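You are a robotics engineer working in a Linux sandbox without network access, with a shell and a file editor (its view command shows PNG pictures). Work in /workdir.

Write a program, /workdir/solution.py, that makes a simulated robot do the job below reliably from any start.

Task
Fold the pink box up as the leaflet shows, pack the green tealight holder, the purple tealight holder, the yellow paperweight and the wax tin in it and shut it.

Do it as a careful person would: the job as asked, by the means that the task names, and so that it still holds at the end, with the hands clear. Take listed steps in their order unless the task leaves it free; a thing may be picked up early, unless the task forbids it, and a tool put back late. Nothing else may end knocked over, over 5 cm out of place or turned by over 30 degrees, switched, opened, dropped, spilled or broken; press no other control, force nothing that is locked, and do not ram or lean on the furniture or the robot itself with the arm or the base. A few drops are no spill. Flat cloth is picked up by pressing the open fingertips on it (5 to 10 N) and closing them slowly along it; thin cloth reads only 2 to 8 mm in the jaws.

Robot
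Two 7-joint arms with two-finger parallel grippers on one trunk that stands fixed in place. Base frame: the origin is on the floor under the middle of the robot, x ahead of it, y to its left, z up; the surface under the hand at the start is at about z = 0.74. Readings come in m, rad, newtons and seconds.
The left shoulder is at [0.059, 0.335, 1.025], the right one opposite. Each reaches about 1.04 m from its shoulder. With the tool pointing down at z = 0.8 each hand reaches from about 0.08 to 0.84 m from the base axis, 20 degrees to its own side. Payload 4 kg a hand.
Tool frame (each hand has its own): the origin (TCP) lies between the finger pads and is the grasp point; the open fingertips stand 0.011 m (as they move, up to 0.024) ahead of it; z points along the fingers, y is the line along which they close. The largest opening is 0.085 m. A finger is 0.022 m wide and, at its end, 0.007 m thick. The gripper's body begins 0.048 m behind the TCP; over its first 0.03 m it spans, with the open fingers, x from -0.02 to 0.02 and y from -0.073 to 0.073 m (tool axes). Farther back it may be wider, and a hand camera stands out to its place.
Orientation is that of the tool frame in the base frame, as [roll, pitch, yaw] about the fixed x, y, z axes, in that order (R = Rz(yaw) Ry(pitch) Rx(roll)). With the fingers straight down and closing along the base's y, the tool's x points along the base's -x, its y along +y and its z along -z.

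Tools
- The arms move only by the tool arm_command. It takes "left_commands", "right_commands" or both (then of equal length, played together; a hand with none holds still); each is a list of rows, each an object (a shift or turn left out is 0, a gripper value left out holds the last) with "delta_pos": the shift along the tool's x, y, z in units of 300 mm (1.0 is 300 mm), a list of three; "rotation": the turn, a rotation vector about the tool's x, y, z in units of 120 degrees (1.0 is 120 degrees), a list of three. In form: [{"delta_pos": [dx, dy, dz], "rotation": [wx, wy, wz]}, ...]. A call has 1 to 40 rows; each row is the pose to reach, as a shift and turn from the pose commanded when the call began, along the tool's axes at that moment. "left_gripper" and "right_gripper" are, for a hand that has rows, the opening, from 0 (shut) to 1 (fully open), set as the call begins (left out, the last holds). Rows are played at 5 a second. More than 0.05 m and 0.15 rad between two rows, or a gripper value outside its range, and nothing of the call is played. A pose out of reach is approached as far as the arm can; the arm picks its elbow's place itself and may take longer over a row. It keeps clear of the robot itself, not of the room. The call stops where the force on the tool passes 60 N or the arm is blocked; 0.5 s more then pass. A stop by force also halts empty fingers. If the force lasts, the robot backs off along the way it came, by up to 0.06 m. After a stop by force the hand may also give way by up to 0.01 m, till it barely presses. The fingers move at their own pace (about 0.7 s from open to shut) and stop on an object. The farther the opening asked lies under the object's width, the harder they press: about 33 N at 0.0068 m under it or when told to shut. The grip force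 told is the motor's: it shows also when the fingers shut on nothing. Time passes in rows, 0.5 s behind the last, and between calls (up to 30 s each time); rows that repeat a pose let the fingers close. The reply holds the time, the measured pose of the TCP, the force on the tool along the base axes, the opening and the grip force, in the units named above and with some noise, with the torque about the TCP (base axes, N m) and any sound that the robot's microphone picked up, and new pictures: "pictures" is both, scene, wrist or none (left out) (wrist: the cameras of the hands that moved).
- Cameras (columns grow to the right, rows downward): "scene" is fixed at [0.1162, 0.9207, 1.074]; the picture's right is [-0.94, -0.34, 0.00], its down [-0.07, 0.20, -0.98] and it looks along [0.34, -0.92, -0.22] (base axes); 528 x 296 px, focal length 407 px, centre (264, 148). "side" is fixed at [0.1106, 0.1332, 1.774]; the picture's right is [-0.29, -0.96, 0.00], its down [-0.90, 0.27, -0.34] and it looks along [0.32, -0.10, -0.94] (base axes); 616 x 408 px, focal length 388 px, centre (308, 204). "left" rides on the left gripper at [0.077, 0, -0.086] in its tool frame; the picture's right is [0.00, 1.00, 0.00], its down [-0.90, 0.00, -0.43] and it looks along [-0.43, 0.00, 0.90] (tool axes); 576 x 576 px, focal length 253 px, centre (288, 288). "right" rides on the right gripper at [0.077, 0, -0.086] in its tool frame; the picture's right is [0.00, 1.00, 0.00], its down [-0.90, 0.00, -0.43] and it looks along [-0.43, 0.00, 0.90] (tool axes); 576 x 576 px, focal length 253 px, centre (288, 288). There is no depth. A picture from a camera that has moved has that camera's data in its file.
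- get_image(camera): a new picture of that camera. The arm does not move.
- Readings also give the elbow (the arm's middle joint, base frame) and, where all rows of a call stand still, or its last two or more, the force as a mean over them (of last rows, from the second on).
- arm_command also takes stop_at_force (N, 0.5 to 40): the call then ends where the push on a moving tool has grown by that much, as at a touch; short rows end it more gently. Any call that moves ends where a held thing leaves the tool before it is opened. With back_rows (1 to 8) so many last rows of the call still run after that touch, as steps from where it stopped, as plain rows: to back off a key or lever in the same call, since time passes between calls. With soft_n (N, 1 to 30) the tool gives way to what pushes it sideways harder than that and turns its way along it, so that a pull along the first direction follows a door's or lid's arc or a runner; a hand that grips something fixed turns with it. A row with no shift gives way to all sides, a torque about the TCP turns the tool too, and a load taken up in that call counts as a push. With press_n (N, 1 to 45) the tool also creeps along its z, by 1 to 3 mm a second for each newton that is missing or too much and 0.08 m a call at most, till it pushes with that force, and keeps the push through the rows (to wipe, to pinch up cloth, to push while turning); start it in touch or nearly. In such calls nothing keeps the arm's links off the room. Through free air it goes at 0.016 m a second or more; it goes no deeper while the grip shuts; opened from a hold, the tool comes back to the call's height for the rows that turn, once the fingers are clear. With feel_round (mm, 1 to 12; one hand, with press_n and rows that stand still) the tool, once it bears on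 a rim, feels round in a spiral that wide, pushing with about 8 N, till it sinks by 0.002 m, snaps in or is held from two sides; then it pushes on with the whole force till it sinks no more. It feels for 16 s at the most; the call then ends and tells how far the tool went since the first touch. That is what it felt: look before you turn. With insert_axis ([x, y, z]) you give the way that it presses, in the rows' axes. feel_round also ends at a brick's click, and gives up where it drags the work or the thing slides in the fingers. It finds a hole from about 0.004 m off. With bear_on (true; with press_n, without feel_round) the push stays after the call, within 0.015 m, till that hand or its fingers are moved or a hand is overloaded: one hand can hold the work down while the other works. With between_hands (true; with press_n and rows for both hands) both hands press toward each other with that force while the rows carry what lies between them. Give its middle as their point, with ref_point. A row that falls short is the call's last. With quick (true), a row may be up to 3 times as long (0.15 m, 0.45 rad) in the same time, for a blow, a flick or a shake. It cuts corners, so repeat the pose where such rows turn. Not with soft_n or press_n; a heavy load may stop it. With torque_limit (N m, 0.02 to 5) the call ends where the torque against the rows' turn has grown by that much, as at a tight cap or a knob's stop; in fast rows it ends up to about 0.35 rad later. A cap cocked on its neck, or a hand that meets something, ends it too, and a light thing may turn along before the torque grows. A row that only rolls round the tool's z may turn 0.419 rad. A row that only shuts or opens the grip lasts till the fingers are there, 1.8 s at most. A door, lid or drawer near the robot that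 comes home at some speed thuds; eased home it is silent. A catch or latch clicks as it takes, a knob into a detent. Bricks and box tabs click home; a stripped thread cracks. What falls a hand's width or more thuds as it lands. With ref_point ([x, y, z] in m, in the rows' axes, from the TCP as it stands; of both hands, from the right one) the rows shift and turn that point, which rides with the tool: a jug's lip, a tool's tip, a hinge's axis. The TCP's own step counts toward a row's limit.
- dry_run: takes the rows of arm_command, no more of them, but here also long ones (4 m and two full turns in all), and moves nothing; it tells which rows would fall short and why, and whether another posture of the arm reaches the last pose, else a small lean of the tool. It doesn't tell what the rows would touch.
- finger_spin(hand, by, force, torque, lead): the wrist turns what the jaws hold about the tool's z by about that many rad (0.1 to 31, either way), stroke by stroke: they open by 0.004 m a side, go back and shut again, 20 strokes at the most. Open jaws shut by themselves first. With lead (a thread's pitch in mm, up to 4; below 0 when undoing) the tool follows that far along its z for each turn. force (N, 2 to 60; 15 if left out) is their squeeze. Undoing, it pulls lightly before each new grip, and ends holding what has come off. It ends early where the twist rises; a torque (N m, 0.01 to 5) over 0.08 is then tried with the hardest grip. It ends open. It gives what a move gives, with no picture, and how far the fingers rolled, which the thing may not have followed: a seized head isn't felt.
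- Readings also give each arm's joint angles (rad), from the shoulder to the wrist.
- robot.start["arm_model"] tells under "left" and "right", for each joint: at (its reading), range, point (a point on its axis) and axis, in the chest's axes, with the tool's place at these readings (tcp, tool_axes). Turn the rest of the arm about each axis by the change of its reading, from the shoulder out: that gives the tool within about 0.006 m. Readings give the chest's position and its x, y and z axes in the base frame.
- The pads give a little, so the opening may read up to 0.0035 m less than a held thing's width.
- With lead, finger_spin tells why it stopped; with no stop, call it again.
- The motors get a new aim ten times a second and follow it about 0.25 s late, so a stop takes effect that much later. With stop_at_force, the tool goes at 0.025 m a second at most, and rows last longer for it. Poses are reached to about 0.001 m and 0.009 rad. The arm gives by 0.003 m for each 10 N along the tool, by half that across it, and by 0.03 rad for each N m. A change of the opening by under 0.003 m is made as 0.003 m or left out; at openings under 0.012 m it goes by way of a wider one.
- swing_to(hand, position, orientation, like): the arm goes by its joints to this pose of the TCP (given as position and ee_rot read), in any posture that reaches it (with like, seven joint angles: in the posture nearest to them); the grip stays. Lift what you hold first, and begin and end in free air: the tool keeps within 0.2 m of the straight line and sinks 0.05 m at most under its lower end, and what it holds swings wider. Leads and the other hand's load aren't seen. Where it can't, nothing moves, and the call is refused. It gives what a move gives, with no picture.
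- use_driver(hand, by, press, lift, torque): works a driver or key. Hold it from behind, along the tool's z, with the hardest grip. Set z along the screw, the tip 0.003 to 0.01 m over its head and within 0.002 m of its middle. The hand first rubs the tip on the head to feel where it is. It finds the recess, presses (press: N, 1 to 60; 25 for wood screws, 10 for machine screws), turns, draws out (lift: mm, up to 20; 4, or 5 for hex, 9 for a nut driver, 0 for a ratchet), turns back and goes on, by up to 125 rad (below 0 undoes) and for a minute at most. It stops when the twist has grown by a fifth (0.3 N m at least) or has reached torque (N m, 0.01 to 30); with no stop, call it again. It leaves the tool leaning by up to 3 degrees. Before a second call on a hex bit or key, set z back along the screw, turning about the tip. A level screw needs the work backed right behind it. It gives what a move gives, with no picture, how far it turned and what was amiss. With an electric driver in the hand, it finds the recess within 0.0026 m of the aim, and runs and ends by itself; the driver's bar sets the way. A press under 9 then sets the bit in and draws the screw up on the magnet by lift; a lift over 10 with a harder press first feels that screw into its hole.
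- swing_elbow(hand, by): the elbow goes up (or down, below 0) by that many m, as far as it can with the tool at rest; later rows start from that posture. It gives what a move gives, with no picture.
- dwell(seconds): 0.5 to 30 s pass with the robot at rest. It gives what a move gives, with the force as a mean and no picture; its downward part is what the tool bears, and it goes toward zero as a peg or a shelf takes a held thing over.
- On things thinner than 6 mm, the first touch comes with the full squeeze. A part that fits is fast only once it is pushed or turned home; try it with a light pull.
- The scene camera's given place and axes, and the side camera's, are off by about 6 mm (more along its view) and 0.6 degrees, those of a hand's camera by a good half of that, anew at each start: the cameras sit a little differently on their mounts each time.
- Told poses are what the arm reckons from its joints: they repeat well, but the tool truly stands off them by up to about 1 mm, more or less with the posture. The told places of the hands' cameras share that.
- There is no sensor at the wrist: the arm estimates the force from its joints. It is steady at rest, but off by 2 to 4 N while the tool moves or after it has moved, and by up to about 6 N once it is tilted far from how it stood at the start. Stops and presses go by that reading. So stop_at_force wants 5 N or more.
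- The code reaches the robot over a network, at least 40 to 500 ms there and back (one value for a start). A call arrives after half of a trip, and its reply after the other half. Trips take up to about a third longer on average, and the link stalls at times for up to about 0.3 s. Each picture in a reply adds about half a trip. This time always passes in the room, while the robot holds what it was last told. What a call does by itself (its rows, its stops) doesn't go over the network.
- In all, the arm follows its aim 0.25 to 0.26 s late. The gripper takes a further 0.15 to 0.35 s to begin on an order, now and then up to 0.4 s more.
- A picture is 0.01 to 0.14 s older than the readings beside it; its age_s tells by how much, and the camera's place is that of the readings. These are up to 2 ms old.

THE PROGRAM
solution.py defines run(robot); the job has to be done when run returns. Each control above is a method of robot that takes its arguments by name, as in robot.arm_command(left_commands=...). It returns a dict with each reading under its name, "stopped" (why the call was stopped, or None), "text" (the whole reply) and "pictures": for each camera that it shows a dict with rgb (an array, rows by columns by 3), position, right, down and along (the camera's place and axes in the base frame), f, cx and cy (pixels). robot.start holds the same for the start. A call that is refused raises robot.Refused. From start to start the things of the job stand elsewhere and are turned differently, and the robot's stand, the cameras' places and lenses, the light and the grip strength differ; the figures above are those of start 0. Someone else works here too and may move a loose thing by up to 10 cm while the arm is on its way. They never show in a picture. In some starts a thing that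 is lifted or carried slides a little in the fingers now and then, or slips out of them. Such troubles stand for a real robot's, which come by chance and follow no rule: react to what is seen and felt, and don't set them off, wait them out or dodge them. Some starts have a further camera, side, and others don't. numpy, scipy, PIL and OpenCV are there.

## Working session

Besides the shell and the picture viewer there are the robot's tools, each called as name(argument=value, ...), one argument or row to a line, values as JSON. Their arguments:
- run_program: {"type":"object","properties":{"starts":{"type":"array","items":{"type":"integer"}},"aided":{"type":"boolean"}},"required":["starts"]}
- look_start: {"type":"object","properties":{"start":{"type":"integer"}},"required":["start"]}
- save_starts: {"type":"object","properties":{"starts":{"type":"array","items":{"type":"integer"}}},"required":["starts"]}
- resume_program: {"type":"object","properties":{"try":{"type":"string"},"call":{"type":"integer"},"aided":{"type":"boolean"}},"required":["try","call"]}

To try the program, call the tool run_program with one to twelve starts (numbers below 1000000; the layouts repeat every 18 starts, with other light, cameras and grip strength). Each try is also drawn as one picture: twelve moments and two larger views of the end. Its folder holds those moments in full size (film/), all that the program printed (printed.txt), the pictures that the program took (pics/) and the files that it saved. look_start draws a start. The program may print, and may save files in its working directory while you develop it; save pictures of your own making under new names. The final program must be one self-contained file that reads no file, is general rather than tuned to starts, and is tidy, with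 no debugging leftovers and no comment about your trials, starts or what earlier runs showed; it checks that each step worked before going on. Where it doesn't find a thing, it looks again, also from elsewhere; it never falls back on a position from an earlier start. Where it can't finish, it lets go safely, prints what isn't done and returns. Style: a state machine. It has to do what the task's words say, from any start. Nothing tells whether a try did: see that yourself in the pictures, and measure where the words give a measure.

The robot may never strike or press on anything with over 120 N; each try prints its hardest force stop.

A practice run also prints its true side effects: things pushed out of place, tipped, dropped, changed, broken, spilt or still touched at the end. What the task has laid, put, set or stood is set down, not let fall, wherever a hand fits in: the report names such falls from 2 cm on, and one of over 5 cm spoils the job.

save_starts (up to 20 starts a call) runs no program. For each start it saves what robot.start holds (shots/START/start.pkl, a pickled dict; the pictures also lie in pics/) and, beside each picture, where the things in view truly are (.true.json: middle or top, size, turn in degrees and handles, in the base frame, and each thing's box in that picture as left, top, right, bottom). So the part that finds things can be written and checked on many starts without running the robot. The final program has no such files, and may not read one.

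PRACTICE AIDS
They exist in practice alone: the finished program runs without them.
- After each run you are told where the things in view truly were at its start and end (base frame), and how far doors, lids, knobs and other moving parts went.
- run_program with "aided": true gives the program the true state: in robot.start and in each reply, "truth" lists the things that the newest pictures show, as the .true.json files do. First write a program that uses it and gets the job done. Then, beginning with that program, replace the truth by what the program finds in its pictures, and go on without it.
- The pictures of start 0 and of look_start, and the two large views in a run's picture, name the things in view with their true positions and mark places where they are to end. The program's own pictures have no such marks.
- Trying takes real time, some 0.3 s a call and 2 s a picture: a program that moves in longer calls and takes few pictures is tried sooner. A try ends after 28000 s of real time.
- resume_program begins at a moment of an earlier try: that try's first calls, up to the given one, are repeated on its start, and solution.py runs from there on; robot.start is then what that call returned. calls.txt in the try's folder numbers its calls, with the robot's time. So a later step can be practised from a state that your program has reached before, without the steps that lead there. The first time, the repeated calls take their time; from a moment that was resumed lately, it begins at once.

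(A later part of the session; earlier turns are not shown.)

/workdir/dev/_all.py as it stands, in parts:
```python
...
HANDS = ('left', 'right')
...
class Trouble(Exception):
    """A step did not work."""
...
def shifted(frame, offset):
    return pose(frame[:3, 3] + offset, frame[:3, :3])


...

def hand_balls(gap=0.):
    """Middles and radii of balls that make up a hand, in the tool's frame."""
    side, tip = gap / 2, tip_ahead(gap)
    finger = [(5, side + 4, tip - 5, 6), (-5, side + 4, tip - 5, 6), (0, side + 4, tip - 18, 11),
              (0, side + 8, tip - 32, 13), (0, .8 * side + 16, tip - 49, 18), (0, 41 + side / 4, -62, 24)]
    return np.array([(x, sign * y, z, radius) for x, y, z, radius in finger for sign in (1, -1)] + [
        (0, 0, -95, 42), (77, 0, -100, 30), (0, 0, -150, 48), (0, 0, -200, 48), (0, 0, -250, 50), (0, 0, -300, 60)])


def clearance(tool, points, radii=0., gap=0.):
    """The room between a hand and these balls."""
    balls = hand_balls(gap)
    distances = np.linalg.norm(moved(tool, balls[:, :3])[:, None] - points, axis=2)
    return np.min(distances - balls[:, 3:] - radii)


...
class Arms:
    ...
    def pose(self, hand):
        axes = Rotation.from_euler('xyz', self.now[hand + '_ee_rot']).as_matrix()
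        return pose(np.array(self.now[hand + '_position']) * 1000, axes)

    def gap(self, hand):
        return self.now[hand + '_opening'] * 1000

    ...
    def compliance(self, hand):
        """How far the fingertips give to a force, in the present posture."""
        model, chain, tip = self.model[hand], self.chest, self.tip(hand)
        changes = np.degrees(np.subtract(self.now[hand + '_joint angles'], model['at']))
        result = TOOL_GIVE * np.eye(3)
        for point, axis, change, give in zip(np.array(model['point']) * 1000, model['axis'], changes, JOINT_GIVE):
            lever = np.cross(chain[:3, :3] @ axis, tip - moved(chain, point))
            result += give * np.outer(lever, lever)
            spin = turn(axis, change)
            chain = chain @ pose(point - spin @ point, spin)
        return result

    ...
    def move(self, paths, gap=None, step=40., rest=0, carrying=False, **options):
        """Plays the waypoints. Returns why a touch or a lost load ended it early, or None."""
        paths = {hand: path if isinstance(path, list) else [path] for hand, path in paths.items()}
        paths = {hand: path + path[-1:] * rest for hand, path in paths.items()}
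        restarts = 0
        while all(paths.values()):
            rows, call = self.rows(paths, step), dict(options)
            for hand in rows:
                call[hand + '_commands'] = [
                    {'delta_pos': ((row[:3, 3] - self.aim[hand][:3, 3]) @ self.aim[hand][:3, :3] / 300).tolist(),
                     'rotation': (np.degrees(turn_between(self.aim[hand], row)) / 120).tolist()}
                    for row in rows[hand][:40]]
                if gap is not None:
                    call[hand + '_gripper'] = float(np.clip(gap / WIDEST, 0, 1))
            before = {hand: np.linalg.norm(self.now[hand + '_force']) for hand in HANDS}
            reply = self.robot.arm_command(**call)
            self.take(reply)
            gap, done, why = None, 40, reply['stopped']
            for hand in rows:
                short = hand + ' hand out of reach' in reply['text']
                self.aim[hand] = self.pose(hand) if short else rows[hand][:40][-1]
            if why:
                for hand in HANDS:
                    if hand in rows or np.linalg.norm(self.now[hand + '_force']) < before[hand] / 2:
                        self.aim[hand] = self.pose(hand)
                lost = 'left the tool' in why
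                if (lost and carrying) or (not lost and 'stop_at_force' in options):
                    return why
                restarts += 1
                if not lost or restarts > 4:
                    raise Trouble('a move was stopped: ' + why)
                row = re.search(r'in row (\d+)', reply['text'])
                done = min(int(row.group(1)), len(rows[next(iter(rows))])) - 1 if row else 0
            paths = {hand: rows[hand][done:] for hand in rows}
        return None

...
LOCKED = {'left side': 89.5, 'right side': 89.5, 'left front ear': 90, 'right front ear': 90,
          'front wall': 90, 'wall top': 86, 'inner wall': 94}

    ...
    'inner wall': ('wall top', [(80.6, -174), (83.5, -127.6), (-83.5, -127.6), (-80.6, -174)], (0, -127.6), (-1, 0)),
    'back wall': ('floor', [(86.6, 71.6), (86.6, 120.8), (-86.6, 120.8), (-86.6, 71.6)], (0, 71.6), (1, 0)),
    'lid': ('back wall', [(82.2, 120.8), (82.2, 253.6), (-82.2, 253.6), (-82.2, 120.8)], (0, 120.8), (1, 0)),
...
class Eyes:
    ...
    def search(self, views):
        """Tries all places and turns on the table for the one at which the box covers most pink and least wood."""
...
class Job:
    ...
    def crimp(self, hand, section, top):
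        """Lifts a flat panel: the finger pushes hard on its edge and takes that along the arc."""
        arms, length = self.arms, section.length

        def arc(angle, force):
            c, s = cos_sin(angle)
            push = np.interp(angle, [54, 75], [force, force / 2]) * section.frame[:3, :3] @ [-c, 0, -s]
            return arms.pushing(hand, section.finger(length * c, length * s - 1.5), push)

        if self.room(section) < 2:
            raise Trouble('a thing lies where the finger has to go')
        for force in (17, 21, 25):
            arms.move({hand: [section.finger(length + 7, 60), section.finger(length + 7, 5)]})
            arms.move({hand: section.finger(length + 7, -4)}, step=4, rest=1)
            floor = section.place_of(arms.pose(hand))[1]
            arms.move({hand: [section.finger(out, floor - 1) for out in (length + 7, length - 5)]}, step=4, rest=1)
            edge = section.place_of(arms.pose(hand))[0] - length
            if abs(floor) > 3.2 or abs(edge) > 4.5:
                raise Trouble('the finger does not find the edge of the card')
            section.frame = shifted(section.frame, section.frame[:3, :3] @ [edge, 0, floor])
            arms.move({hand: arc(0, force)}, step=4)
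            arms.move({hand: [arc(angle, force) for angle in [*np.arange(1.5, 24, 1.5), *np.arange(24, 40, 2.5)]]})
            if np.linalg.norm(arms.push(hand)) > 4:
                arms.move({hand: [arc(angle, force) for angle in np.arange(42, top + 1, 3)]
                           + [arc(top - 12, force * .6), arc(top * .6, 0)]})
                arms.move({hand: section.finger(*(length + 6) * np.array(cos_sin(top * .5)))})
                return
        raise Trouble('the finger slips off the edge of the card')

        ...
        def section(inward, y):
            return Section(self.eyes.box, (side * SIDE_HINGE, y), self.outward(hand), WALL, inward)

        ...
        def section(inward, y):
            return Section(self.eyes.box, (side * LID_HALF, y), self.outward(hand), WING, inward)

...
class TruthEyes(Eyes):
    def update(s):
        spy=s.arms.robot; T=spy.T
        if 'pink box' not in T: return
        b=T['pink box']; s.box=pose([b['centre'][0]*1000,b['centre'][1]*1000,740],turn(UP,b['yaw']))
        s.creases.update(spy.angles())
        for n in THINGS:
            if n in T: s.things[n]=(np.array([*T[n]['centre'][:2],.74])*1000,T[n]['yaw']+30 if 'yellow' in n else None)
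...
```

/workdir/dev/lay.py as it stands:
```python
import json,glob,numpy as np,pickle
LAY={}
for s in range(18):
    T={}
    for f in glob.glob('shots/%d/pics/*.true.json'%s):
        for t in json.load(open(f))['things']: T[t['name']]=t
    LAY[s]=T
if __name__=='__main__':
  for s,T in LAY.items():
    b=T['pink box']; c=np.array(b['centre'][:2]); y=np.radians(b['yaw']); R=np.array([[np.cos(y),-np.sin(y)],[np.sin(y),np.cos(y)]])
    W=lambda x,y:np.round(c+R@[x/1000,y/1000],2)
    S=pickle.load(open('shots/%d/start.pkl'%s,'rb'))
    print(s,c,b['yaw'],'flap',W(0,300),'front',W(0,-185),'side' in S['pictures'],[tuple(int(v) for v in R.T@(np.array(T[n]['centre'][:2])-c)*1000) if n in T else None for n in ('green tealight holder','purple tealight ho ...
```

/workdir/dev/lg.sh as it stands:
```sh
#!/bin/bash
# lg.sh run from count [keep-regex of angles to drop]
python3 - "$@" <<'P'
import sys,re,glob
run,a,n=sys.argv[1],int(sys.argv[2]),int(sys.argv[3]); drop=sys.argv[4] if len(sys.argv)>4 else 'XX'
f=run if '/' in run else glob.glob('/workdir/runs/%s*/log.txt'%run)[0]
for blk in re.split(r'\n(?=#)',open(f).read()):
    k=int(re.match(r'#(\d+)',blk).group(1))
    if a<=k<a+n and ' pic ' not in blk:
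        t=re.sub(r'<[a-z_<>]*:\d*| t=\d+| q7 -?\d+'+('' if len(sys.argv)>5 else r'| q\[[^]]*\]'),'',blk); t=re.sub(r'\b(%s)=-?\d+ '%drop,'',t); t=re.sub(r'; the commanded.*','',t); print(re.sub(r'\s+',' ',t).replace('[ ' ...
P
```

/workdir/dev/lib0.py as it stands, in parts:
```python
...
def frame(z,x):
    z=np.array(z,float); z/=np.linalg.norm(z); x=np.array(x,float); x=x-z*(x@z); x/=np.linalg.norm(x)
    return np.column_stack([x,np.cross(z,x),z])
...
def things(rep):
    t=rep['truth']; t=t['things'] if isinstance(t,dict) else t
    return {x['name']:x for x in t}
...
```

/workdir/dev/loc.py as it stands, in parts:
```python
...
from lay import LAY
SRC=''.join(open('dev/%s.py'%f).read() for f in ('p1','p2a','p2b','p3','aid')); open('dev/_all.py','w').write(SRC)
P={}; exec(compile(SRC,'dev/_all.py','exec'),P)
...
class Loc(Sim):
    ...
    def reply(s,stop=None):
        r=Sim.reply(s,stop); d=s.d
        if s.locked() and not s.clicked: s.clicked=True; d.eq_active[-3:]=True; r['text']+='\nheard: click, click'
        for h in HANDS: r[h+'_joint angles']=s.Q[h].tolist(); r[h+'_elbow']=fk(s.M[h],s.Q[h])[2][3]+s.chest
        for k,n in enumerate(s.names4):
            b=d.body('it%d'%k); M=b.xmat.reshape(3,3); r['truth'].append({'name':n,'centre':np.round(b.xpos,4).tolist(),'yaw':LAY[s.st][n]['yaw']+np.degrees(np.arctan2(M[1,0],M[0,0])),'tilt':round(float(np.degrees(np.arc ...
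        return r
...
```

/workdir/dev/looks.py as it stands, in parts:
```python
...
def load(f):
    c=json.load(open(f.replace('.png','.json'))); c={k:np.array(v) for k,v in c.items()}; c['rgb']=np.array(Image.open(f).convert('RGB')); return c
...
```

```bash
cd /workdir && python3 dev/arm1.py; grep -n "== " runs/044_start*/log.txt | head -40; python3 -c "
import sys; sys.path.insert(0,'dev')
from lay import LAY
for s in range(18): b=LAY[s]['pink box']; print(s,b['centre'][:2],b['yaw'])"
```

```text
[[  60.  330.  896.]
 [  60.  335. 1025.]
 [  60.  342. 1235.]
 [  60.  335. 1446.]
 [  60.  329. 1654.]
 [  60.  329. 1760.]
 [  60.  329. 1927.]
 [  60.  329. 2069.]]
044_start1 #118 [(('fore', 'up'), 83), (('wrist', 'up'), 83), (('fore', 'fore'), 129)] elbows [ 179.  108. 1362.] [ 261. -123. 1331.] wrists [ 194. -136. 1165.] [ 434.  -79. 1073.]
044_start13 #128 [(('fore', 'fore'), 123), (('fore', 'wrist'), 123), (('up', 'fore'), 145)] elbows [ 302.   88. 1270.] [ 193. -204. 1404.] wrists [ 535.   12. 1073.] [ 287.  -16. 1170.]
044_start13 #147 [(('fore', 'fore'), 117), (('fore', 'wrist'), 117), (('up', 'fore'), 138)] elbows [ 310.  104. 1276.] [ 129. -136. 1392.] wrists [ 536.    8. 1079.] [ 289.   16. 1167.]
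044_start13 #168 [(('fore', 'fore'), 122), (('fore', 'wrist'), 122), (('up', 'fore'), 136)] elbows [ 325.  122. 1277.] [ 196. -171. 1390.] wrists [ 537.   11. 1074.] [ 287.   35. 1170.]
044_start7 #136 [(('up', 'fore'), 110), (('fore', 'fore'), 114), (('fore', 'wrist'), 114)] elbows [ 270.   97. 1305.] [  44.  -62. 1349.] wrists [ 478.   28. 1079.] [ 251.   74. 1156.]
{('up', 'up'): (212, '044_start7', '#166'), ('fore', 'up'): (84, '044_start1', '#139'), ('up', 'wrist'): (84, '044_start1', '#139'), ('hand', 'up'): (181, '044_start1', '#139'), ('cam', 'up'): (160, '044_start1', '#139'), ('fore', 'fore'): (112, '044_start7', '#140'), ('fore', 'wrist'): (112, '044_start7', '#140'), ('fore', 'hand'): (157, '041_start7', '#22'), ('cam', 'fore'): (185, '038_start7', '#14'), ('wrist', 'wrist'): (136, '044_start7', '#147'), ('hand', 'wrist'): (128, '044_start7', '#148'), ('cam', 'wrist'): (112, '044_start1', '#32'), ('hand', 'hand'): (118, '044_start7', '#152'), ('cam', 'hand'): (106, '044_start7', '#62'), ('cam', 'cam'): (142, '044_start1', '#12')}
runs/044_start1/log.txt:32:   == 0 done
runs/044_start1/log.txt:78:   == 1 done
runs/044_start1/log.txt:125:   == 2 done
runs/044_start1/log.txt:181:   == 3 done
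runs/044_start1/log.txt:237:   == 4 done
runs/044_start1/log.txt:260:   == 5 TROUBLE the left hand does not get where it should
runs/044_start1/log.txt:309:   == 5 TROUBLE the finger does not find the edge of the card
runs/044_start1/log.txt:349:   == 5 TROUBLE the box is not seen where it should be
runs/044_start13/log.txt:32:   == 0 done
runs/044_start13/log.txt:90:   == 1 done
runs/044_start13/log.txt:145:   == 2 done
runs/044_start13/log.txt:200:   == 3 done
runs/044_start13/log.txt:256:   == 4 done
runs/044_start13/log.txt:279:   == 5 TROUBLE the right hand does not get where it should
runs/044_start13/log.txt:327:   == 5 TROUBLE the right hand does not get where it should
runs/044_start13/log.txt:379:   == 5 TROUBLE the right hand does not get where it should
runs/044_start7/log.txt:46:   == 0 done
runs/044_start7/log.txt:94:   == 1 done
runs/044_start7/log.txt:139:   == 2 done
runs/044_start7/log.txt:194:   == 3 done
runs/044_start7/log.txt:248:   == 4 done
runs/044_start7/log.txt:337:   == 5 TROUBLE the right hand finds no hold at the expected height
runs/044_start7/log.txt:379:   == 5 TROUBLE a move was stopped: stopped in row 13 (right hand): the arm was blocked; the commanded pose is now the measured one
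runs/044_start7/log.txt:426:   == 5 TROUBLE a move was stopped: stopped in row 13 (right hand): the arm was blocked; the commanded pose is now the measured one
0 [0.583, 0.092] 104.0
1 [0.383, -0.089] -72.0
2 [0.41, -0.066] -101.0
3 [0.441, 0.016] -95.0
4 [0.522, -0.041] -92.0
5 [0.513, 0.056] -75.0
6 [0.405, -0.029] -61.0
7 [0.427, 0.036] -103.0
8 [0.51, 0.003] -108.0
9 [0.483, 0.058] -77.0
10 [0.507, 0.036] -84.0
11 [0.493, -0.002] -71.0
12 [0.565, -0.034] -43.0
13 [0.486, 0.017] -104.0
14 [0.502, -0.031] -60.0
15 [0.578, 0.003] -51.0
16 [0.379, -0.018] -78.0
17 [0.443, -0.035] -88.0
```

```bash
cd /workdir && dev/lg.sh 044_start7 121 22 'Ls|Rs|LF|RF|LB|RB' q; echo; grep -h "other arm" runs/044*/log.txt | cut -c1-400 | sort | uniq -c | head
```

```text
#121 travel:326 | l9 [0.5 20.2 89.5] F[0 0 0] g0.0 q[50 42 26 86 -21 65 -6] [0.427, 0.036, 0.741] -103.0 0
#123 approach:778 | l1 [0.6 20.4 89.8] F[0 0 0] g0.0 q[50 42 25 85 -21 65 -6] [0.427, 0.036, 0.741] -103.0 0
#124 bear:784 | l2 [-0.2 20.8 10.2] F[-1 1 -1] g0.0 q[49 49 22 89 -24 55 -4] [0.427, 0.036, 0.741] -103.0 0
#125 bear:788 | l10 [0.1 21.1 3.1] F[0 7 38] g0.0 q[49 48 22 92 -25 49 -3] [0.427, 0.036, 0.741] -103.0 0
#126 travel:326 | r13 [-0.2 -193.3 90.5] F[2 -2 -1] g0.0 q[97 38 48 104 -35 54 133] [0.426, 0.036, 0.741] -103.0 0
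#128 approach:778 | r1 [-0.7 -192.9 91. ] F[2 -2 -1] g0.0 q[97 38 48 104 -35 54 133] [0.426, 0.036, 0.741] -103.0 0
#129 crimp:876 | r3 [-1. -192.9 5.3] F[0 -2 0] g0.0 q[92 46 40 107 -43 43 139] [0.426, 0.036, 0.741] -103.0 0
#130 crimp:877 | r4 [-0.9 -193.3 -0. ] F[3 -2 7] g0.0 q[92 47 39 107 -43 42 139] [0.426, 0.036, 0.741] -103.0 0
#131 crimp:879 | r5 [-0.7 -185. 0.1] F[2 -7 2] g0.0 q[90 47 38 107 -43 42 140] [0.426, 0.036, 0.741] -103.0 0
#132 crimp:884 | r2 [-0.7 -184.9 0.2] F[3 -17 3] g0.0 q[89 47 39 107 -44 43 142] [0.426, 0.036, 0.741] -103.0 0
#133 crimp:885 | r22 [-0.6 -176.9 28. ] F[3 -16 7] g0.0 q[89 44 40 106 -41 46 140] top=15 in=19 [0.427, 0.036, 0.741] -103.0 0
#134 crimp:887 | r14 [-0.9 -170.3 34.9] F[1 0 0] g0.0 q[91 43 42 105 -39 47 139] top=2 in=27 [0.427, 0.036, 0.741] -103.0 0
#135 crimp:889 | r1 [-0.7 -179.9 35.4] F[0 -1 -1] g0.0 q[92 43 43 106 -40 47 138] top=2 in=27 [0.427, 0.036, 0.741] -103.0 0
#136 lift:268 | r3 [-0.9 -180.1 82.4] F[0 0 0] g0.0 q[95 39 47 104 -35 53 134] top=2 in=27 [0.426, 0.036, 0.741] -103.0 0 ! right hand out of reach, approached as far as the arm can: row 2 (row 2: the arm would meet the other arm;
#138 lock_front:1010 | r5 [-0.5 -179.8 82.2] F[0 0 0] g0.0 q[95 39 47 104 -35 53 135] top=2 in=27 [0.426, 0.036, 0.741] -103.0 0 ! right hand out of reach, approached as far as the arm can: row 1 (row 1: the arm would meet the oth
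#139 lock_front:1011 | r22 [-0.5 -179.8 82.2] F[1 0 0] g0.0 q[95 39 47 104 -35 53 135] top=2 in=27 [0.426, 0.036, 0.741] -103.0 0 ! right hand out of reach, approached as far as the arm can: row 1 (row 1: the arm would meet the ot
#140 let_go:802 | l5 [0.4 21.7 8.3] F[0 0 0] g0.0 q[50 48 23 92 -26 50 -2] top=2 in=27 [0.426, 0.036, 0.742] -103.0 0
#141 lift:268 | l3 [-0.7 21.3 100.1] F[-1 1 -1] g0.0 q[51 39 25 89 -21 61 -6] top=2 in=27 [0.426, 0.036, 0.742] -103.0 0
#142 lock_front:1015 | l3 [-17.2 70.2 61.1] F[1 1 -1] g84.7 q[46 49 25 81 -23 61 -3] top=2 in=27 [0.428, 0.043, 0.742] -103.0 0

      3    ! left hand out of reach, approached as far as the arm can: row 1 (row 1: the arm would meet the other arm; short by 0.018 m and 0.0 rad)
      1    ! left hand out of reach, approached as far as the arm can: row 13 (row 13: the arm would meet the other arm; short by 0.018 m and 0.0 rad)
      1    ! right hand out of reach, approached as far as the arm can: row 1 (row 1: the arm would meet the other arm; short by 0.008 m and 0.0 rad)
      3    ! right hand out of reach, approached as far as the arm can: row 1 (row 1: the arm would meet the other arm; short by 0.026 m and 0.0 rad)
      3    ! right hand out of reach, approached as far as the arm can: row 1 (row 1: the arm would meet the other arm; short by 0.027 m and 0.035 rad)
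      1    ! right hand out of reach, approached as far as the arm can: row 1 (row 1: the arm would meet the other arm; short by 0.031 m and 0.0 rad)
      2    ! right hand out of reach, approached as far as the arm can: row 1 (row 1: the arm would meet the other arm; short by 0.032 m and 0.0 rad)
      1    ! right hand out of reach, approached as far as the arm can: row 1 (row 1: the arm would meet the other arm; short by 0.032 m and 0.017 rad)
      1    ! right hand out of reach, approached as far as the arm can: row 10 (row 10: the arm would meet the other arm; short by 0.019 m and 0.017 rad)
      1    ! right hand out of reach, approached as far as the arm can: row 2 (row 2: the arm would meet the other arm; short by 0.012 m and 0.0 rad)
```

```bash
cd /workdir && cat > dev/arm2.py <<'E'
import sys,re,glob,pickle; sys.path.insert(0,'dev')
import numpy as np,cv2
from scipy.spatial.transform import Rotation as Rot
np.set_printoptions(precision=0,suppress=True,linewidth=200)
S=pickle.load(open('shots/7/start.pkl','rb')); chest=np.array(S['chest position'])
def fk(h,q):
    M=S['arm_model'][h]; R=np.eye(3);t=np.zeros(3);Pt=[];A=[]
    for p,a,d in zip(np.array(M['point']),np.array(M['axis']),q-M['at']):
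        a=a/np.linalg.norm(a); Pt.append(R@p+t); A.append(R@a); r=cv2.Rodrigues(a*d)[0]; t=R@(p-r@p)+t; R=R@r
    return R@M['tcp']+t,R@np.array(M['tool_axes']).T,np.array(Pt),np.array(A)
def swivel(h,q):
    P=fk(h,q)[2]; a=P[5]-P[1]; a/=np.linalg.norm(a); up=np.array([0,0,1])-a*a[2]; up/=np.linalg.norm(up); side=np.cross(up,a)
    e=P[3]-P[1]; return np.degrees(np.arctan2(e@side,e@up))*(1 if h=='left' else -1)
def ik(h,q,p,R,W=np.ones(7)):
    for _ in range(6):
        t,Rr,Pt,A=fk(h,q); e=np.r_[p-t,.2*cv2.Rodrigues(R@Rr.T)[0].ravel()]
        J=np.vstack([np.cross(A,t-Pt).T,.2*A.T]); q=q+W*(J.T@np.linalg.solve((J*W)@J.T+1e-5*np.eye(6),e))
    return q
def pred(h,q0,q1,W=np.ones(7)):
    q=q0
    for s in np.linspace(0,1,9)[1:]:
        p,R,_,_=fk(h,q0+(q1-q0)*s); q=ik(h,q,p,R,W)
    return q
if __name__=='__main__':
    print(np.degrees(S['arm_model']['left']['range']))
    q={}
    for blk in re.split(r'\n(?=#)',open(sys.argv[1]).read()):
        m=re.findall(r'\| ([lr])\d+ [^|]*?q\[([^]]*)\]',blk)+[(a[0],b) for a,b in re.findall(r'swing_to (\w+) q\[([^]]*)\]',blk)]
        for h,v in m:
            h={'l':'left','r':'right'}[h]; v=np.radians(np.array(v.split(),float))
            if h in q and h==sys.argv[2] and abs(v-q[h]).max()>.25: print(blk.split()[0],blk.split()[2].split(':')[0],np.degrees(v),'swivel %.0f -> %.0f, dls %.0f'%(swivel(h,q[h]),swivel(h,v),swivel(h,pred(h,q[h],v))))
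            q[h]=v
E
python3 dev/arm2.py runs/044_start7/log.txt right | head -50
```

```text
[[-175.  175.]
 [-126.  126.]
 [-175.  175.]
 [   2.  145.]
 [-175.  175.]
 [-117.  117.]
 [-175.  175.]]
#8 overview [ 43.  22.  29.  89. -11.  71. -13.] swivel -23 -> -12, dls -12
#12 overview [31. 21. 11. 89. -4. 70. 66.] swivel -12 -> -4, dls -4
#16 overview [ 56.  26.  49.  90. -20.  73. -89.] swivel -4 -> -23, dls -23
#20 overview [ 32.   8.  37. 109.  -6.  65.   8.] swivel -23 -> -6, dls -6
#24 retreat [ 41.  24.  32. 112. -17.  49.   0.] swivel -6 -> -13, dls -12
#25 travel [ 23.  29. -21. 113.   3.  27. 123.] swivel -13 -> 11, dls 12
#45 lift [ 23.  27. -22. 113.   2.  28. 124.] swivel 11 -> 11, dls 12
#46 retreat [ 10.  22. -10. 111.   4.  47. 121.] swivel 11 -> 5, dls 4
#52 travel [ 34.  28.   6. 109.  -4.  43.  50.] swivel 5 -> -2, dls -3
#63 fold_panel [ 34.  29.   6. 109.  -4.  43.  50.] swivel 5 -> -2, dls -2
#74 travel [ 32.  23. -17. 122.  11.  36. 111.] swivel -2 -> 8, dls 8
#77 fold_ears [ 34.  38. -13. 109.  14.  34. 110.] swivel 7 -> 9, dls 9
#83 travel [ 15.  36. -14.  98.  11.  48. 134.] swivel 8 -> 9, dls 9
#94 retreat [ 10.  22.  -9. 112.   4.  46. 121.] swivel 10 -> 4, dls 4
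#95 travel [ 21.  31. -21. 110.   2.  28. 126.] swivel 4 -> 12, dls 12
#119 lift [ 19.  28. -23. 111.   1.  30. 128.] swivel 13 -> 12, dls 13
#120 retreat [ 10.  22. -10. 112.   5.  46. 121.] swivel 12 -> 5, dls 4
#126 travel [ 97.  38.  48. 104. -35.  54. 133.] swivel 5 -> -28, dls 10
#144 travel [ 93.  27.  41. 123. -44.  32. 147.] swivel -28 -> -18, dls -19
#145 lock_front [ 81.  36.  25. 126. -66.  19. 168.] swivel -18 -> -14, dls -13
#146 lock_front [ 50.  36.  12. 112. -35.  26. 157.] swivel -14 -> -6, dls -19
#164 retreat [ 42.  24.  33. 112. -17.  49. 145.] swivel -8 -> -14, dls -14
#165 lift [ 46.  15.  37. 102. -10.  67. 138.] swivel -14 -> -11, dls -11
#166 overview [ 70.  45.  89.  90. -45.  89. -65.] swivel -11 -> -58, dls -62
#171 swing_to [ 53.  35.  43.  98. -27.  58. -65.] swivel -58 -> -24, dls -54
#173 travel [ 44.  74.  16.  13. -16. 102.  -4.] swivel -24 -> -10, dls -12
#180 retreat [ 36.  30.  18.  98. -11.  54.  22.] swivel -13 -> -9, dls -9
#181 lift [38. 24. 21. 87. -9. 70. 20.] swivel -9 -> -9, dls -9
#182 overview [ 56.  26.  48.  90. -20.  74. -90.] swivel -9 -> -23, dls -23
#186 retreat [ 53.  35.  44.  98. -28.  59. -84.] swivel -23 -> -25, dls -24
#187 travel [ 43.  76.  14.   9. -14. 104.  -5.] swivel -25 -> -6, dls -7
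#194 retreat [33. 30. 13. 98. -8. 53. 19.] swivel -9 -> -6, dls -6
```

```bash
cd /workdir
cat > dev/kin.py <<'E'
"""kinematics only: reach, joint limits and arm-arm distances over the layouts"""
import sys,os,pickle,time,re; sys.path.insert(0,'dev')
import numpy as np,cv2
from scipy.spatial.transform import Rotation as Rot
from scipy.spatial.distance import cdist
from lay import LAY
SRC=''.join(open('dev/%s.py'%f).read() for f in ('p1','p2a','p2b','p3')).replace('raise Trouble(','soft(')
SRC=SRC.replace("section.frame = shifted(section.frame, section.frame[:3, :3] @ [edge, 0, floor])","pass")
P={}; exec(compile(SRC,'all','exec'),P); HANDS=P['HANDS']
def soft(t):
    if re.search('does not get|reach|stopped|where the finger',t): K.bad(t,-1)
P['soft']=soft
P['Arms'].compliance=lambda s,h: np.eye(3)*.05
P['Arms'].push=lambda s,h: np.ones(3)*9
def fk(M,q):
    R=np.eye(3);t=np.zeros(3);Pt=[];A=[]
    for p,a,d in zip(M['P'],M['A'],q-M['q0']):
        Pt.append(R@p+t);A.append(R@a);r=cv2.Rodrigues(a*d)[0];t=R@(p-r@p)+t;R=R@r
    return R@M['tcp']+t,R@np.array(M['tool_axes']).T,np.array(Pt),np.array(A)
def swivel(h,Pt):
    a=Pt[5]-Pt[1]; a/=np.linalg.norm(a); up=np.array([0,0,1])-a*a[2]; up/=np.linalg.norm(up); side=np.cross(up,a)
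    e=Pt[3]-Pt[1]; return np.degrees(np.arctan2(e@side,e@up))*(1 if h=='left' else -1)
class Kin:
    Refused=RuntimeError
    def __init__(s,st):
        S=s.S=pickle.load(open('shots/%d/start.pkl'%(st%18),'rb')); s.chest=np.array(S['chest position']); s.M={h:dict(S['arm_model'][h]) for h in HANDS}; s.Q={}; s.cmd={}; s.gap={}; s.worst={}; s.t=0; s.F={}
        for h,M in s.M.items():
            M['P']=np.array(M['point']); M['A']=np.array(M['axis']); M['A']/=np.linalg.norm(M['A'],axis=1)[:,None]; M['q0']=np.array(M['at']); s.Q[h]=M['q0'].copy(); s.gap[h]=.085
            s.F[h]=fk(M,s.Q[h]); s.cmd[h]=(s.F[h][0]+s.chest,Rot.from_matrix(s.F[h][1]))
        s.start={**S,**s.reply()}
    def bad(s,k,v):
        if v<s.worst.get(k,(1e9,))[0]:
            f=sys._getframe(1); names=[]
            while f:
                if f.f_code.co_filename=='all' and f.f_code.co_name not in('move','<lambda>'): names.append(f.f_code.co_name)
                f=f.f_back
            s.worst[k]=(round(float(v)),'<'.join(names[:2]))
    def ik(s,h,p,R,note=True,like=None):
        M=s.M[h]; q=s.Q[h]; lo,hi=np.array(M['range']).T
        for i in range(10 if like is None else 60):
            t,Rr,Pt,A=s.F[h]=fk(M,q); e=np.r_[p-s.chest-t,.2*cv2.Rodrigues(R@Rr.T)[0].ravel()]
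            if np.linalg.norm(e)<3e-4 and like is None: break
            J=np.vstack([np.cross(A,t-Pt).T,.2*A.T]); Ji=J.T@np.linalg.inv(J@J.T+1e-4*np.eye(6)); d=Ji@e
            if like is not None and i<45: n=(like-q)*.4; d=d+n-Ji@(J@n)
            q=np.clip(q+d*min(1,.5/abs(d).max()),lo,hi)
        s.Q[h]=q
        if note:
            D=np.degrees(q); s.bad('ik',-np.linalg.norm(e)*1000); s.bad('q7',175-abs(D[6])); s.bad('q6',D[5]); s.bad('q6hi',117-D[5]); s.bad('q4',D[3]); s.bad('q4hi',145-D[3]); s.bad('q5',175-abs(D[4]))
            w=swivel(h,Pt); s.bad('sw',w); s.bad('swhi',-w)
        return np.linalg.norm(e)
    def links(s,h):
        t,R,Pt,_=s.F[h]; L=lambda a,b:np.linspace(a,b,12)
        return np.vstack([L(Pt[1],Pt[3]),L(Pt[3],Pt[5])])*1000,L(Pt[5],t-.12*R[:,2])*1000,P['pose'](t*1000,R)
    def apart(s):
        (a,b,T),(c,d,U)=s.links('left'),s.links('right'); s.bad('arms',min(cdist(a,c).min(),cdist(a,d).min(),cdist(b,c).min()))
        if np.linalg.norm(T[:3,3]-U[:3,3])<400: B=P['hand_balls'](s.gap['right']*1000); s.bad('gap',P['clearance'](T,P['moved'](U,B[:,:3]),B[:,3],s.gap['left']*1000))
    def report(s):
        w,s.worst=s.worst,{}; lim={'ik':-1,'q7':10,'gap':5,'q6':10,'q6hi':4,'q4':12,'q4hi':4,'q5':30,'arms':145,'sw':float(os.environ.get('SW',-90)),'swhi':-float(os.environ.get('SWHI',90))}
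        return ' '.join('%s=%d(%s)'%(k,*v) for k,v in w.items() if v[0]<lim.get(k,0))
    def arm_command(s,**kw):
        T={}; text=''
        for h in HANDS:
            p,R=s.cmd[h]; T[h]=[(p+R.apply(np.array(r['delta_pos'])*.3),(R*Rot.from_rotvec(np.array(r['rotation'])*np.radians(120)))) for r in kw.get(h+'_commands',[])]
            if h+'_gripper' in kw: s.gap[h]=max(kw[h+'_gripper']*.0853,0)
        for i in range(max(map(len,T.values()))):
            for h in HANDS:
                if T[h]: s.cmd[h]=T[h][i]; s.ik(h,T[h][i][0],T[h][i][1].as_matrix())
            s.apart(); s.t+=.2
        s.t+=.9
        return s.reply()
    def swing_to(s,hand,position,orientation,like):
        p=np.array(position); R=Rot.from_euler('xyz',orientation); M=s.M[hand]; best=None; like=np.array(like); q0=s.Q[hand]
        for q7 in (0,-1.8,1.8):
            d=p-s.chest-M['P'][1]; s.Q[hand]=np.array([-np.arctan2(d[1],d[0]),.4,0,1.9,0,.9,q7])
            c=s.ik(hand,p,R.as_matrix(),False,like)*1000+np.linalg.norm(s.Q[hand]-like)
            if best is None or c<best[0]: best=(c,s.Q[hand].copy())
        for k in np.linspace(0,1,12): s.F[hand]=fk(M,q0+(best[1]-q0)*k); s.apart()
        s.Q[hand]=best[1]; s.ik(hand,p,R.as_matrix()); s.cmd[hand]=(p,R); s.t+=4; return s.reply()
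    def reply(s):
        r={'t':s.t,'text':'heard: click','stopped':None}
        for h in HANDS:
            p,R=s.cmd[h]; r.update({h+'_position':p,h+'_ee_rot':R.as_euler('xyz'),h+'_force':np.zeros(3),h+'_opening':s.gap[h],h+'_joint angles':s.Q[h],h+'_elbow':s.F[h][2][3]+s.chest})
        return r
class KinEyes(P['Eyes']):
    def look(s,h): pass
    def match(s,v): pass
    calibrate=search=match
    def track(s,h): pass
    def find(s,v,n,m=0): return True
    def clutter(s,p): return 0
    def measure(s,v,n,most=0): s.creases[n]={'side':70,'ear':88,'wing':90,'flap':55,'back wall':30,'inner wall':28,'lid':92}[n if n in('back wall','inner wall') else n.split()[-1]]; return s.creases[n]
P['Eyes']=KinEyes
def go(st,first=0,last=99):
    global K
    K=Kin(st); job=P['Job'](K); T=LAY[st%18]; b=T['pink box']; E=job.eyes
    box=P['pose']([b['centre'][0]*1000,b['centre'][1]*1000,740],P['turn'](P['UP'],b['yaw'])); D=np.eye(4)
    if st>=18: r=np.random.default_rng(st); D=box@P['pose']([*r.uniform(-20,20,2),0],P['turn'](P['UP'],r.uniform(-7,7)))@np.linalg.inv(box)
    E.box=D@box
    for n in P['THINGS']: E.things[n]=(P['moved'](D,np.array([*T[n]['centre'][:2],.74])*1000),T[n]['yaw']+30 if 'yellow' in n else None)
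    out=[]
    for k,(title,action) in enumerate(P['STATES']):
        if k>last: break
        action(job); r=K.report()
        if title.startswith('pack'): n=title[9:]; E.things[n]=(P['moved'](E.box,[*P['THINGS'][n].slot,0]),None)
        if r and k>=first: out.append('%d:%s'%(k,r))
    return '%d t=%d | '%(st,K.t)+'\n      '.join(out)
if __name__=='__main__':
    from multiprocessing import Pool
    from functools import partial
    with Pool(2) as p:
        for r in p.imap(partial(go,first=int(sys.argv[1]),last=int(sys.argv[2])),list(map(int,sys.argv[3:])) or range(18)): print(r,flush=True)
E
time OMP_NUM_THREADS=1 python3 dev/kin.py 0 16
```

```text
0 t=684 | 3:ik=-105(lift<stands) q4=2(fold_ears)
      5:arms=107(lift<lock_front)
      9:arms=131(let_go<retreat)
      10:q6hi=3(raise_back)
      15:arms=140(follow<shut_lid)
1 t=666 | 5:arms=102(lift<stands)
      15:q6=9(go_behind<shut_lid)
2 t=706 | 1:q6=8(bear<hold)
      5:q6=8(seat_tabs<lock_front) arms=135(lift<lock_front)
      11:ik=-7(lift<pack) q7=0(lift<retreat)
      15:q4=9(travel<approach) q4hi=1(go_behind<shut_lid) arms=100(go_behind<shut_lid)
3 t=716 | 5:q6=3(lock_front) arms=135(lock_front)
      10:q6=8(bear<hold)
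      12:ik=-6(lift<pack) q7=0(lift<retreat)
      15:arms=133(shut_lid)
4 t=698 | 5:arms=116(let_go<lock_front)
      9:q7=2(travel<approach) q4=10(fold_panel<fold_flap)
      13:ik=-5(lift<pack) q7=0(lift<retreat)
      15:arms=116(go_behind<shut_lid)
5 t=710 | 5:arms=104(lock_front)
      13:ik=-3(lift<pack) q7=0(retreat<pack)
      15:ik=-644(travel<approach) q7=0(travel<approach) q6hi=0(travel<approach) sw=-123(travel<approach) arms=4(go_behind<shut_lid)
6 t=663 | 5:arms=91(lift<stands)
      15:q6=5(go_behind<shut_lid)
7 t=705 | 5:arms=112(lock_front)
      10:q6=-30(lift<retreat)
      12:ik=-19(pack) q7=0(lift<retreat) q6hi=0(lift<retreat) sw=-108(lift<retreat)
      15:arms=140(shut_lid)
8 t=714 | 5:arms=91(lift<stands)
      10:ik=-2(lift<retreat) q6=6(lift<retreat)
      12:ik=-27(pack) q7=0(lift<retreat) q6hi=0(lift<retreat) sw=-110(lift<retreat)
      15:arms=134(shut_lid)
9 t=687 | 5:q6=5(lock_front) arms=112(lock_front)
      12:ik=-3(lift<pack) q7=0(retreat<pack)
      13:ik=-13(travel<reach_for) q7=0(pack)
      15:arms=97(shut_lid)
10 t=714 | 5:arms=115(lock_front)
      12:ik=-3(lift<pack) q7=0(retreat<pack)
      13:ik=-6(travel<reach_for) q7=0(lift<retreat)
      15:arms=112(shut_lid)
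11 t=708 | 5:arms=97(lift<stands)
      15:arms=137(shut_lid)
12 t=727 | 3:ik=-50(travel<approach) q4=2(travel<approach) arms=141(lift<retreat)
      4:arms=124(lift<stands)
      5:arms=11(lift<stands)
      6:arms=141(draw_nearer)
      8:ik=-165(fold_panel<fold_wing) q6hi=3(fold_panel<fold_wing) q4=2(travel<approach) gap=-28(fold_panel<fold_wing)
      10:arms=109(raise_back)
      12:ik=-267(travel<reach_for) q6hi=0(lift<retreat) q4=2(travel<reach_for) sw=-149(pack)
      15:arms=115(follow<shut_lid)
13 t=700 | 5:arms=103(lock_front)
      10:q6=8(lift<retreat)
      12:ik=-19(pack) q7=0(lift<retreat) q6hi=0(lift<retreat) sw=-108(lift<retreat)
      15:arms=137(shut_lid)
14 t=676 | 5:arms=63(lift<stands)
15 t=716 | 3:ik=-86(travel<approach) q7=7(lift<retreat) q4=2(travel<approach) arms=140(fold_ears)
      5:arms=6(lift<stands)
      8:ik=-221(travel<approach) q6hi=0(approach<fold_wing) q4=2(travel<approach) sw=-148(lift<retreat) arms=124(travel<approach) gap=-15(travel<approach)
      10:arms=142(raise_back)
      12:ik=-161(travel<reach_for) q6hi=1(travel<reach_for) q4=2(travel<reach_for)
      15:ik=-66(travel<approach) q4=2(travel<approach) arms=94(follow<shut_lid)
16 t=683 | 2:q6=9(bear<hold)
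      5:q6=7(lock_front) arms=122(lock_front)
      12:ik=-3(retreat<pack) q7=0(retreat<pack)
      13:ik=-2(lift<travel) q7=0(lift<travel)
      15:q6=9(go_behind<shut_lid) q4hi=3(go_behind<shut_lid)
17 t=703 | 5:arms=121(lock_front)
      12:ik=-3(lift<pack) q7=0(retreat<pack)
      13:ik=-2(lift<travel) q7=0(lift<retreat)
      15:arms=120(go_behind<shut_lid)/workdir/dev/kin.py:45: RuntimeWarning: divide by zero encountered in scalar divide
  q=np.clip(q+d*min(1,.5/abs(d).max()),lo,hi)

real	0m35.064s
user	1m6.290s
sys	0m0.261s
```

```bash
cd /workdir && cat dev/m.py | head -20; python3 -c "
import sys; sys.path.insert(0,'dev')
from lay import LAY
import numpy as np
for s in (0,12,15,14,6):
    b=LAY[s]['pink box']; y=np.radians(b['yaw']); R=np.array([[np.cos(y),-np.sin(y)],[np.sin(y),np.cos(y)]])
    print(s,b['centre'],b['yaw'],{n:((np.array(t['centre'][:2])-b['centre'][:2])@R*1000).round().tolist() for n,t in LAY[s].items() if 'centre' in t and 'pink' not in n})
"; ls shots/12/pics shots/15/pics shots/0/pics
```

```text
import sys
from PIL import Image
# usage: m.py out cols scale files[:x0,y0,x1,y1]
out,cols,sc=sys.argv[1],int(sys.argv[2]),float(sys.argv[3])
ims=[]
for f in sys.argv[4:]:
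    c=None
    if ':' in f: f,c=f.split(':'); c=tuple(map(int,c.split(',')))
    im=Image.open(f).convert('RGB')
    if c: im=im.crop(c)
    ims.append(im.resize((int(im.width*sc),int(im.height*sc)),Image.LANCZOS))
w=max(i.width for i in ims); h=max(i.height for i in ims)
W=Image.new('RGB',(w*cols,h*((len(ims)+cols-1)//cols)))
for k,i in enumerate(ims): W.paste(i,((k%cols)*w,(k//cols)*h))
W.save(out)
0 [0.583, 0.092, 0.741] 104.0 {'green tealight holder': [265.0, -43.0], 'purple tealight holder': [-127.0, 334.0], 'yellow paperweight': [-273.0, 134.0], 'wax tin': [245.0, 167.0]}
12 [0.565, -0.034, 0.741] -43.0 {'green tealight holder': [-309.0, 72.0], 'purple tealight holder': [287.0, 80.0], 'yellow paperweight': [167.0, -53.0], 'wax tin': [-179.0, 16.0]}
15 [0.578, 0.003, 0.741] -51.0 {'green tealight holder': [-191.0, -50.0], 'purple tealight holder': [240.0, 58.0], 'yellow paperweight': [301.0, -32.0], 'wax tin': [-259.0, 39.0]}
14 [0.502, -0.031, 0.741] -60.0 {'green tealight holder': [-223.0, 9.0], 'purple tealight holder': [15.0, -246.0], 'yellow paperweight': [198.0, -186.0], 'wax tin': [-243.0, 193.0]}
6 [0.405, -0.029, 0.741] -61.0 {'green tealight holder': [-248.0, 172.0], 'purple tealight holder': [205.0, -105.0], 'yellow paperweight': [226.0, 34.0], 'wax tin': [-216.0, 23.0]}
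shots/0/pics:
000_left.json
000_left.png
000_left.true.json
000_right.json
000_right.png
000_right.true.json
000_scene.json
000_scene.png
000_scene.true.json
000_side.json
000_side.png
000_side.true.json

shots/12/pics:
000_left.json
000_left.png
000_left.true.json
000_right.json
000_right.png
000_right.true.json
000_scene.json
000_scene.png
000_scene.true.json
000_side.json
000_side.png
000_side.true.json

shots/15/pics:
000_left.json
000_left.png
000_left.true.json
000_right.json
000_right.png
000_right.true.json
000_scene.json
000_scene.png
000_scene.true.json
000_side.json
000_side.png
000_side.true.json
```

```bash
cd /workdir && python3 dev/m.py /tmp/a.png 2 1 shots/12/pics/000_side.png shots/15/pics/000_side.png shots/0/pics/000_side.png shots/14/pics/000_side.png
```

```text
(no output)
```

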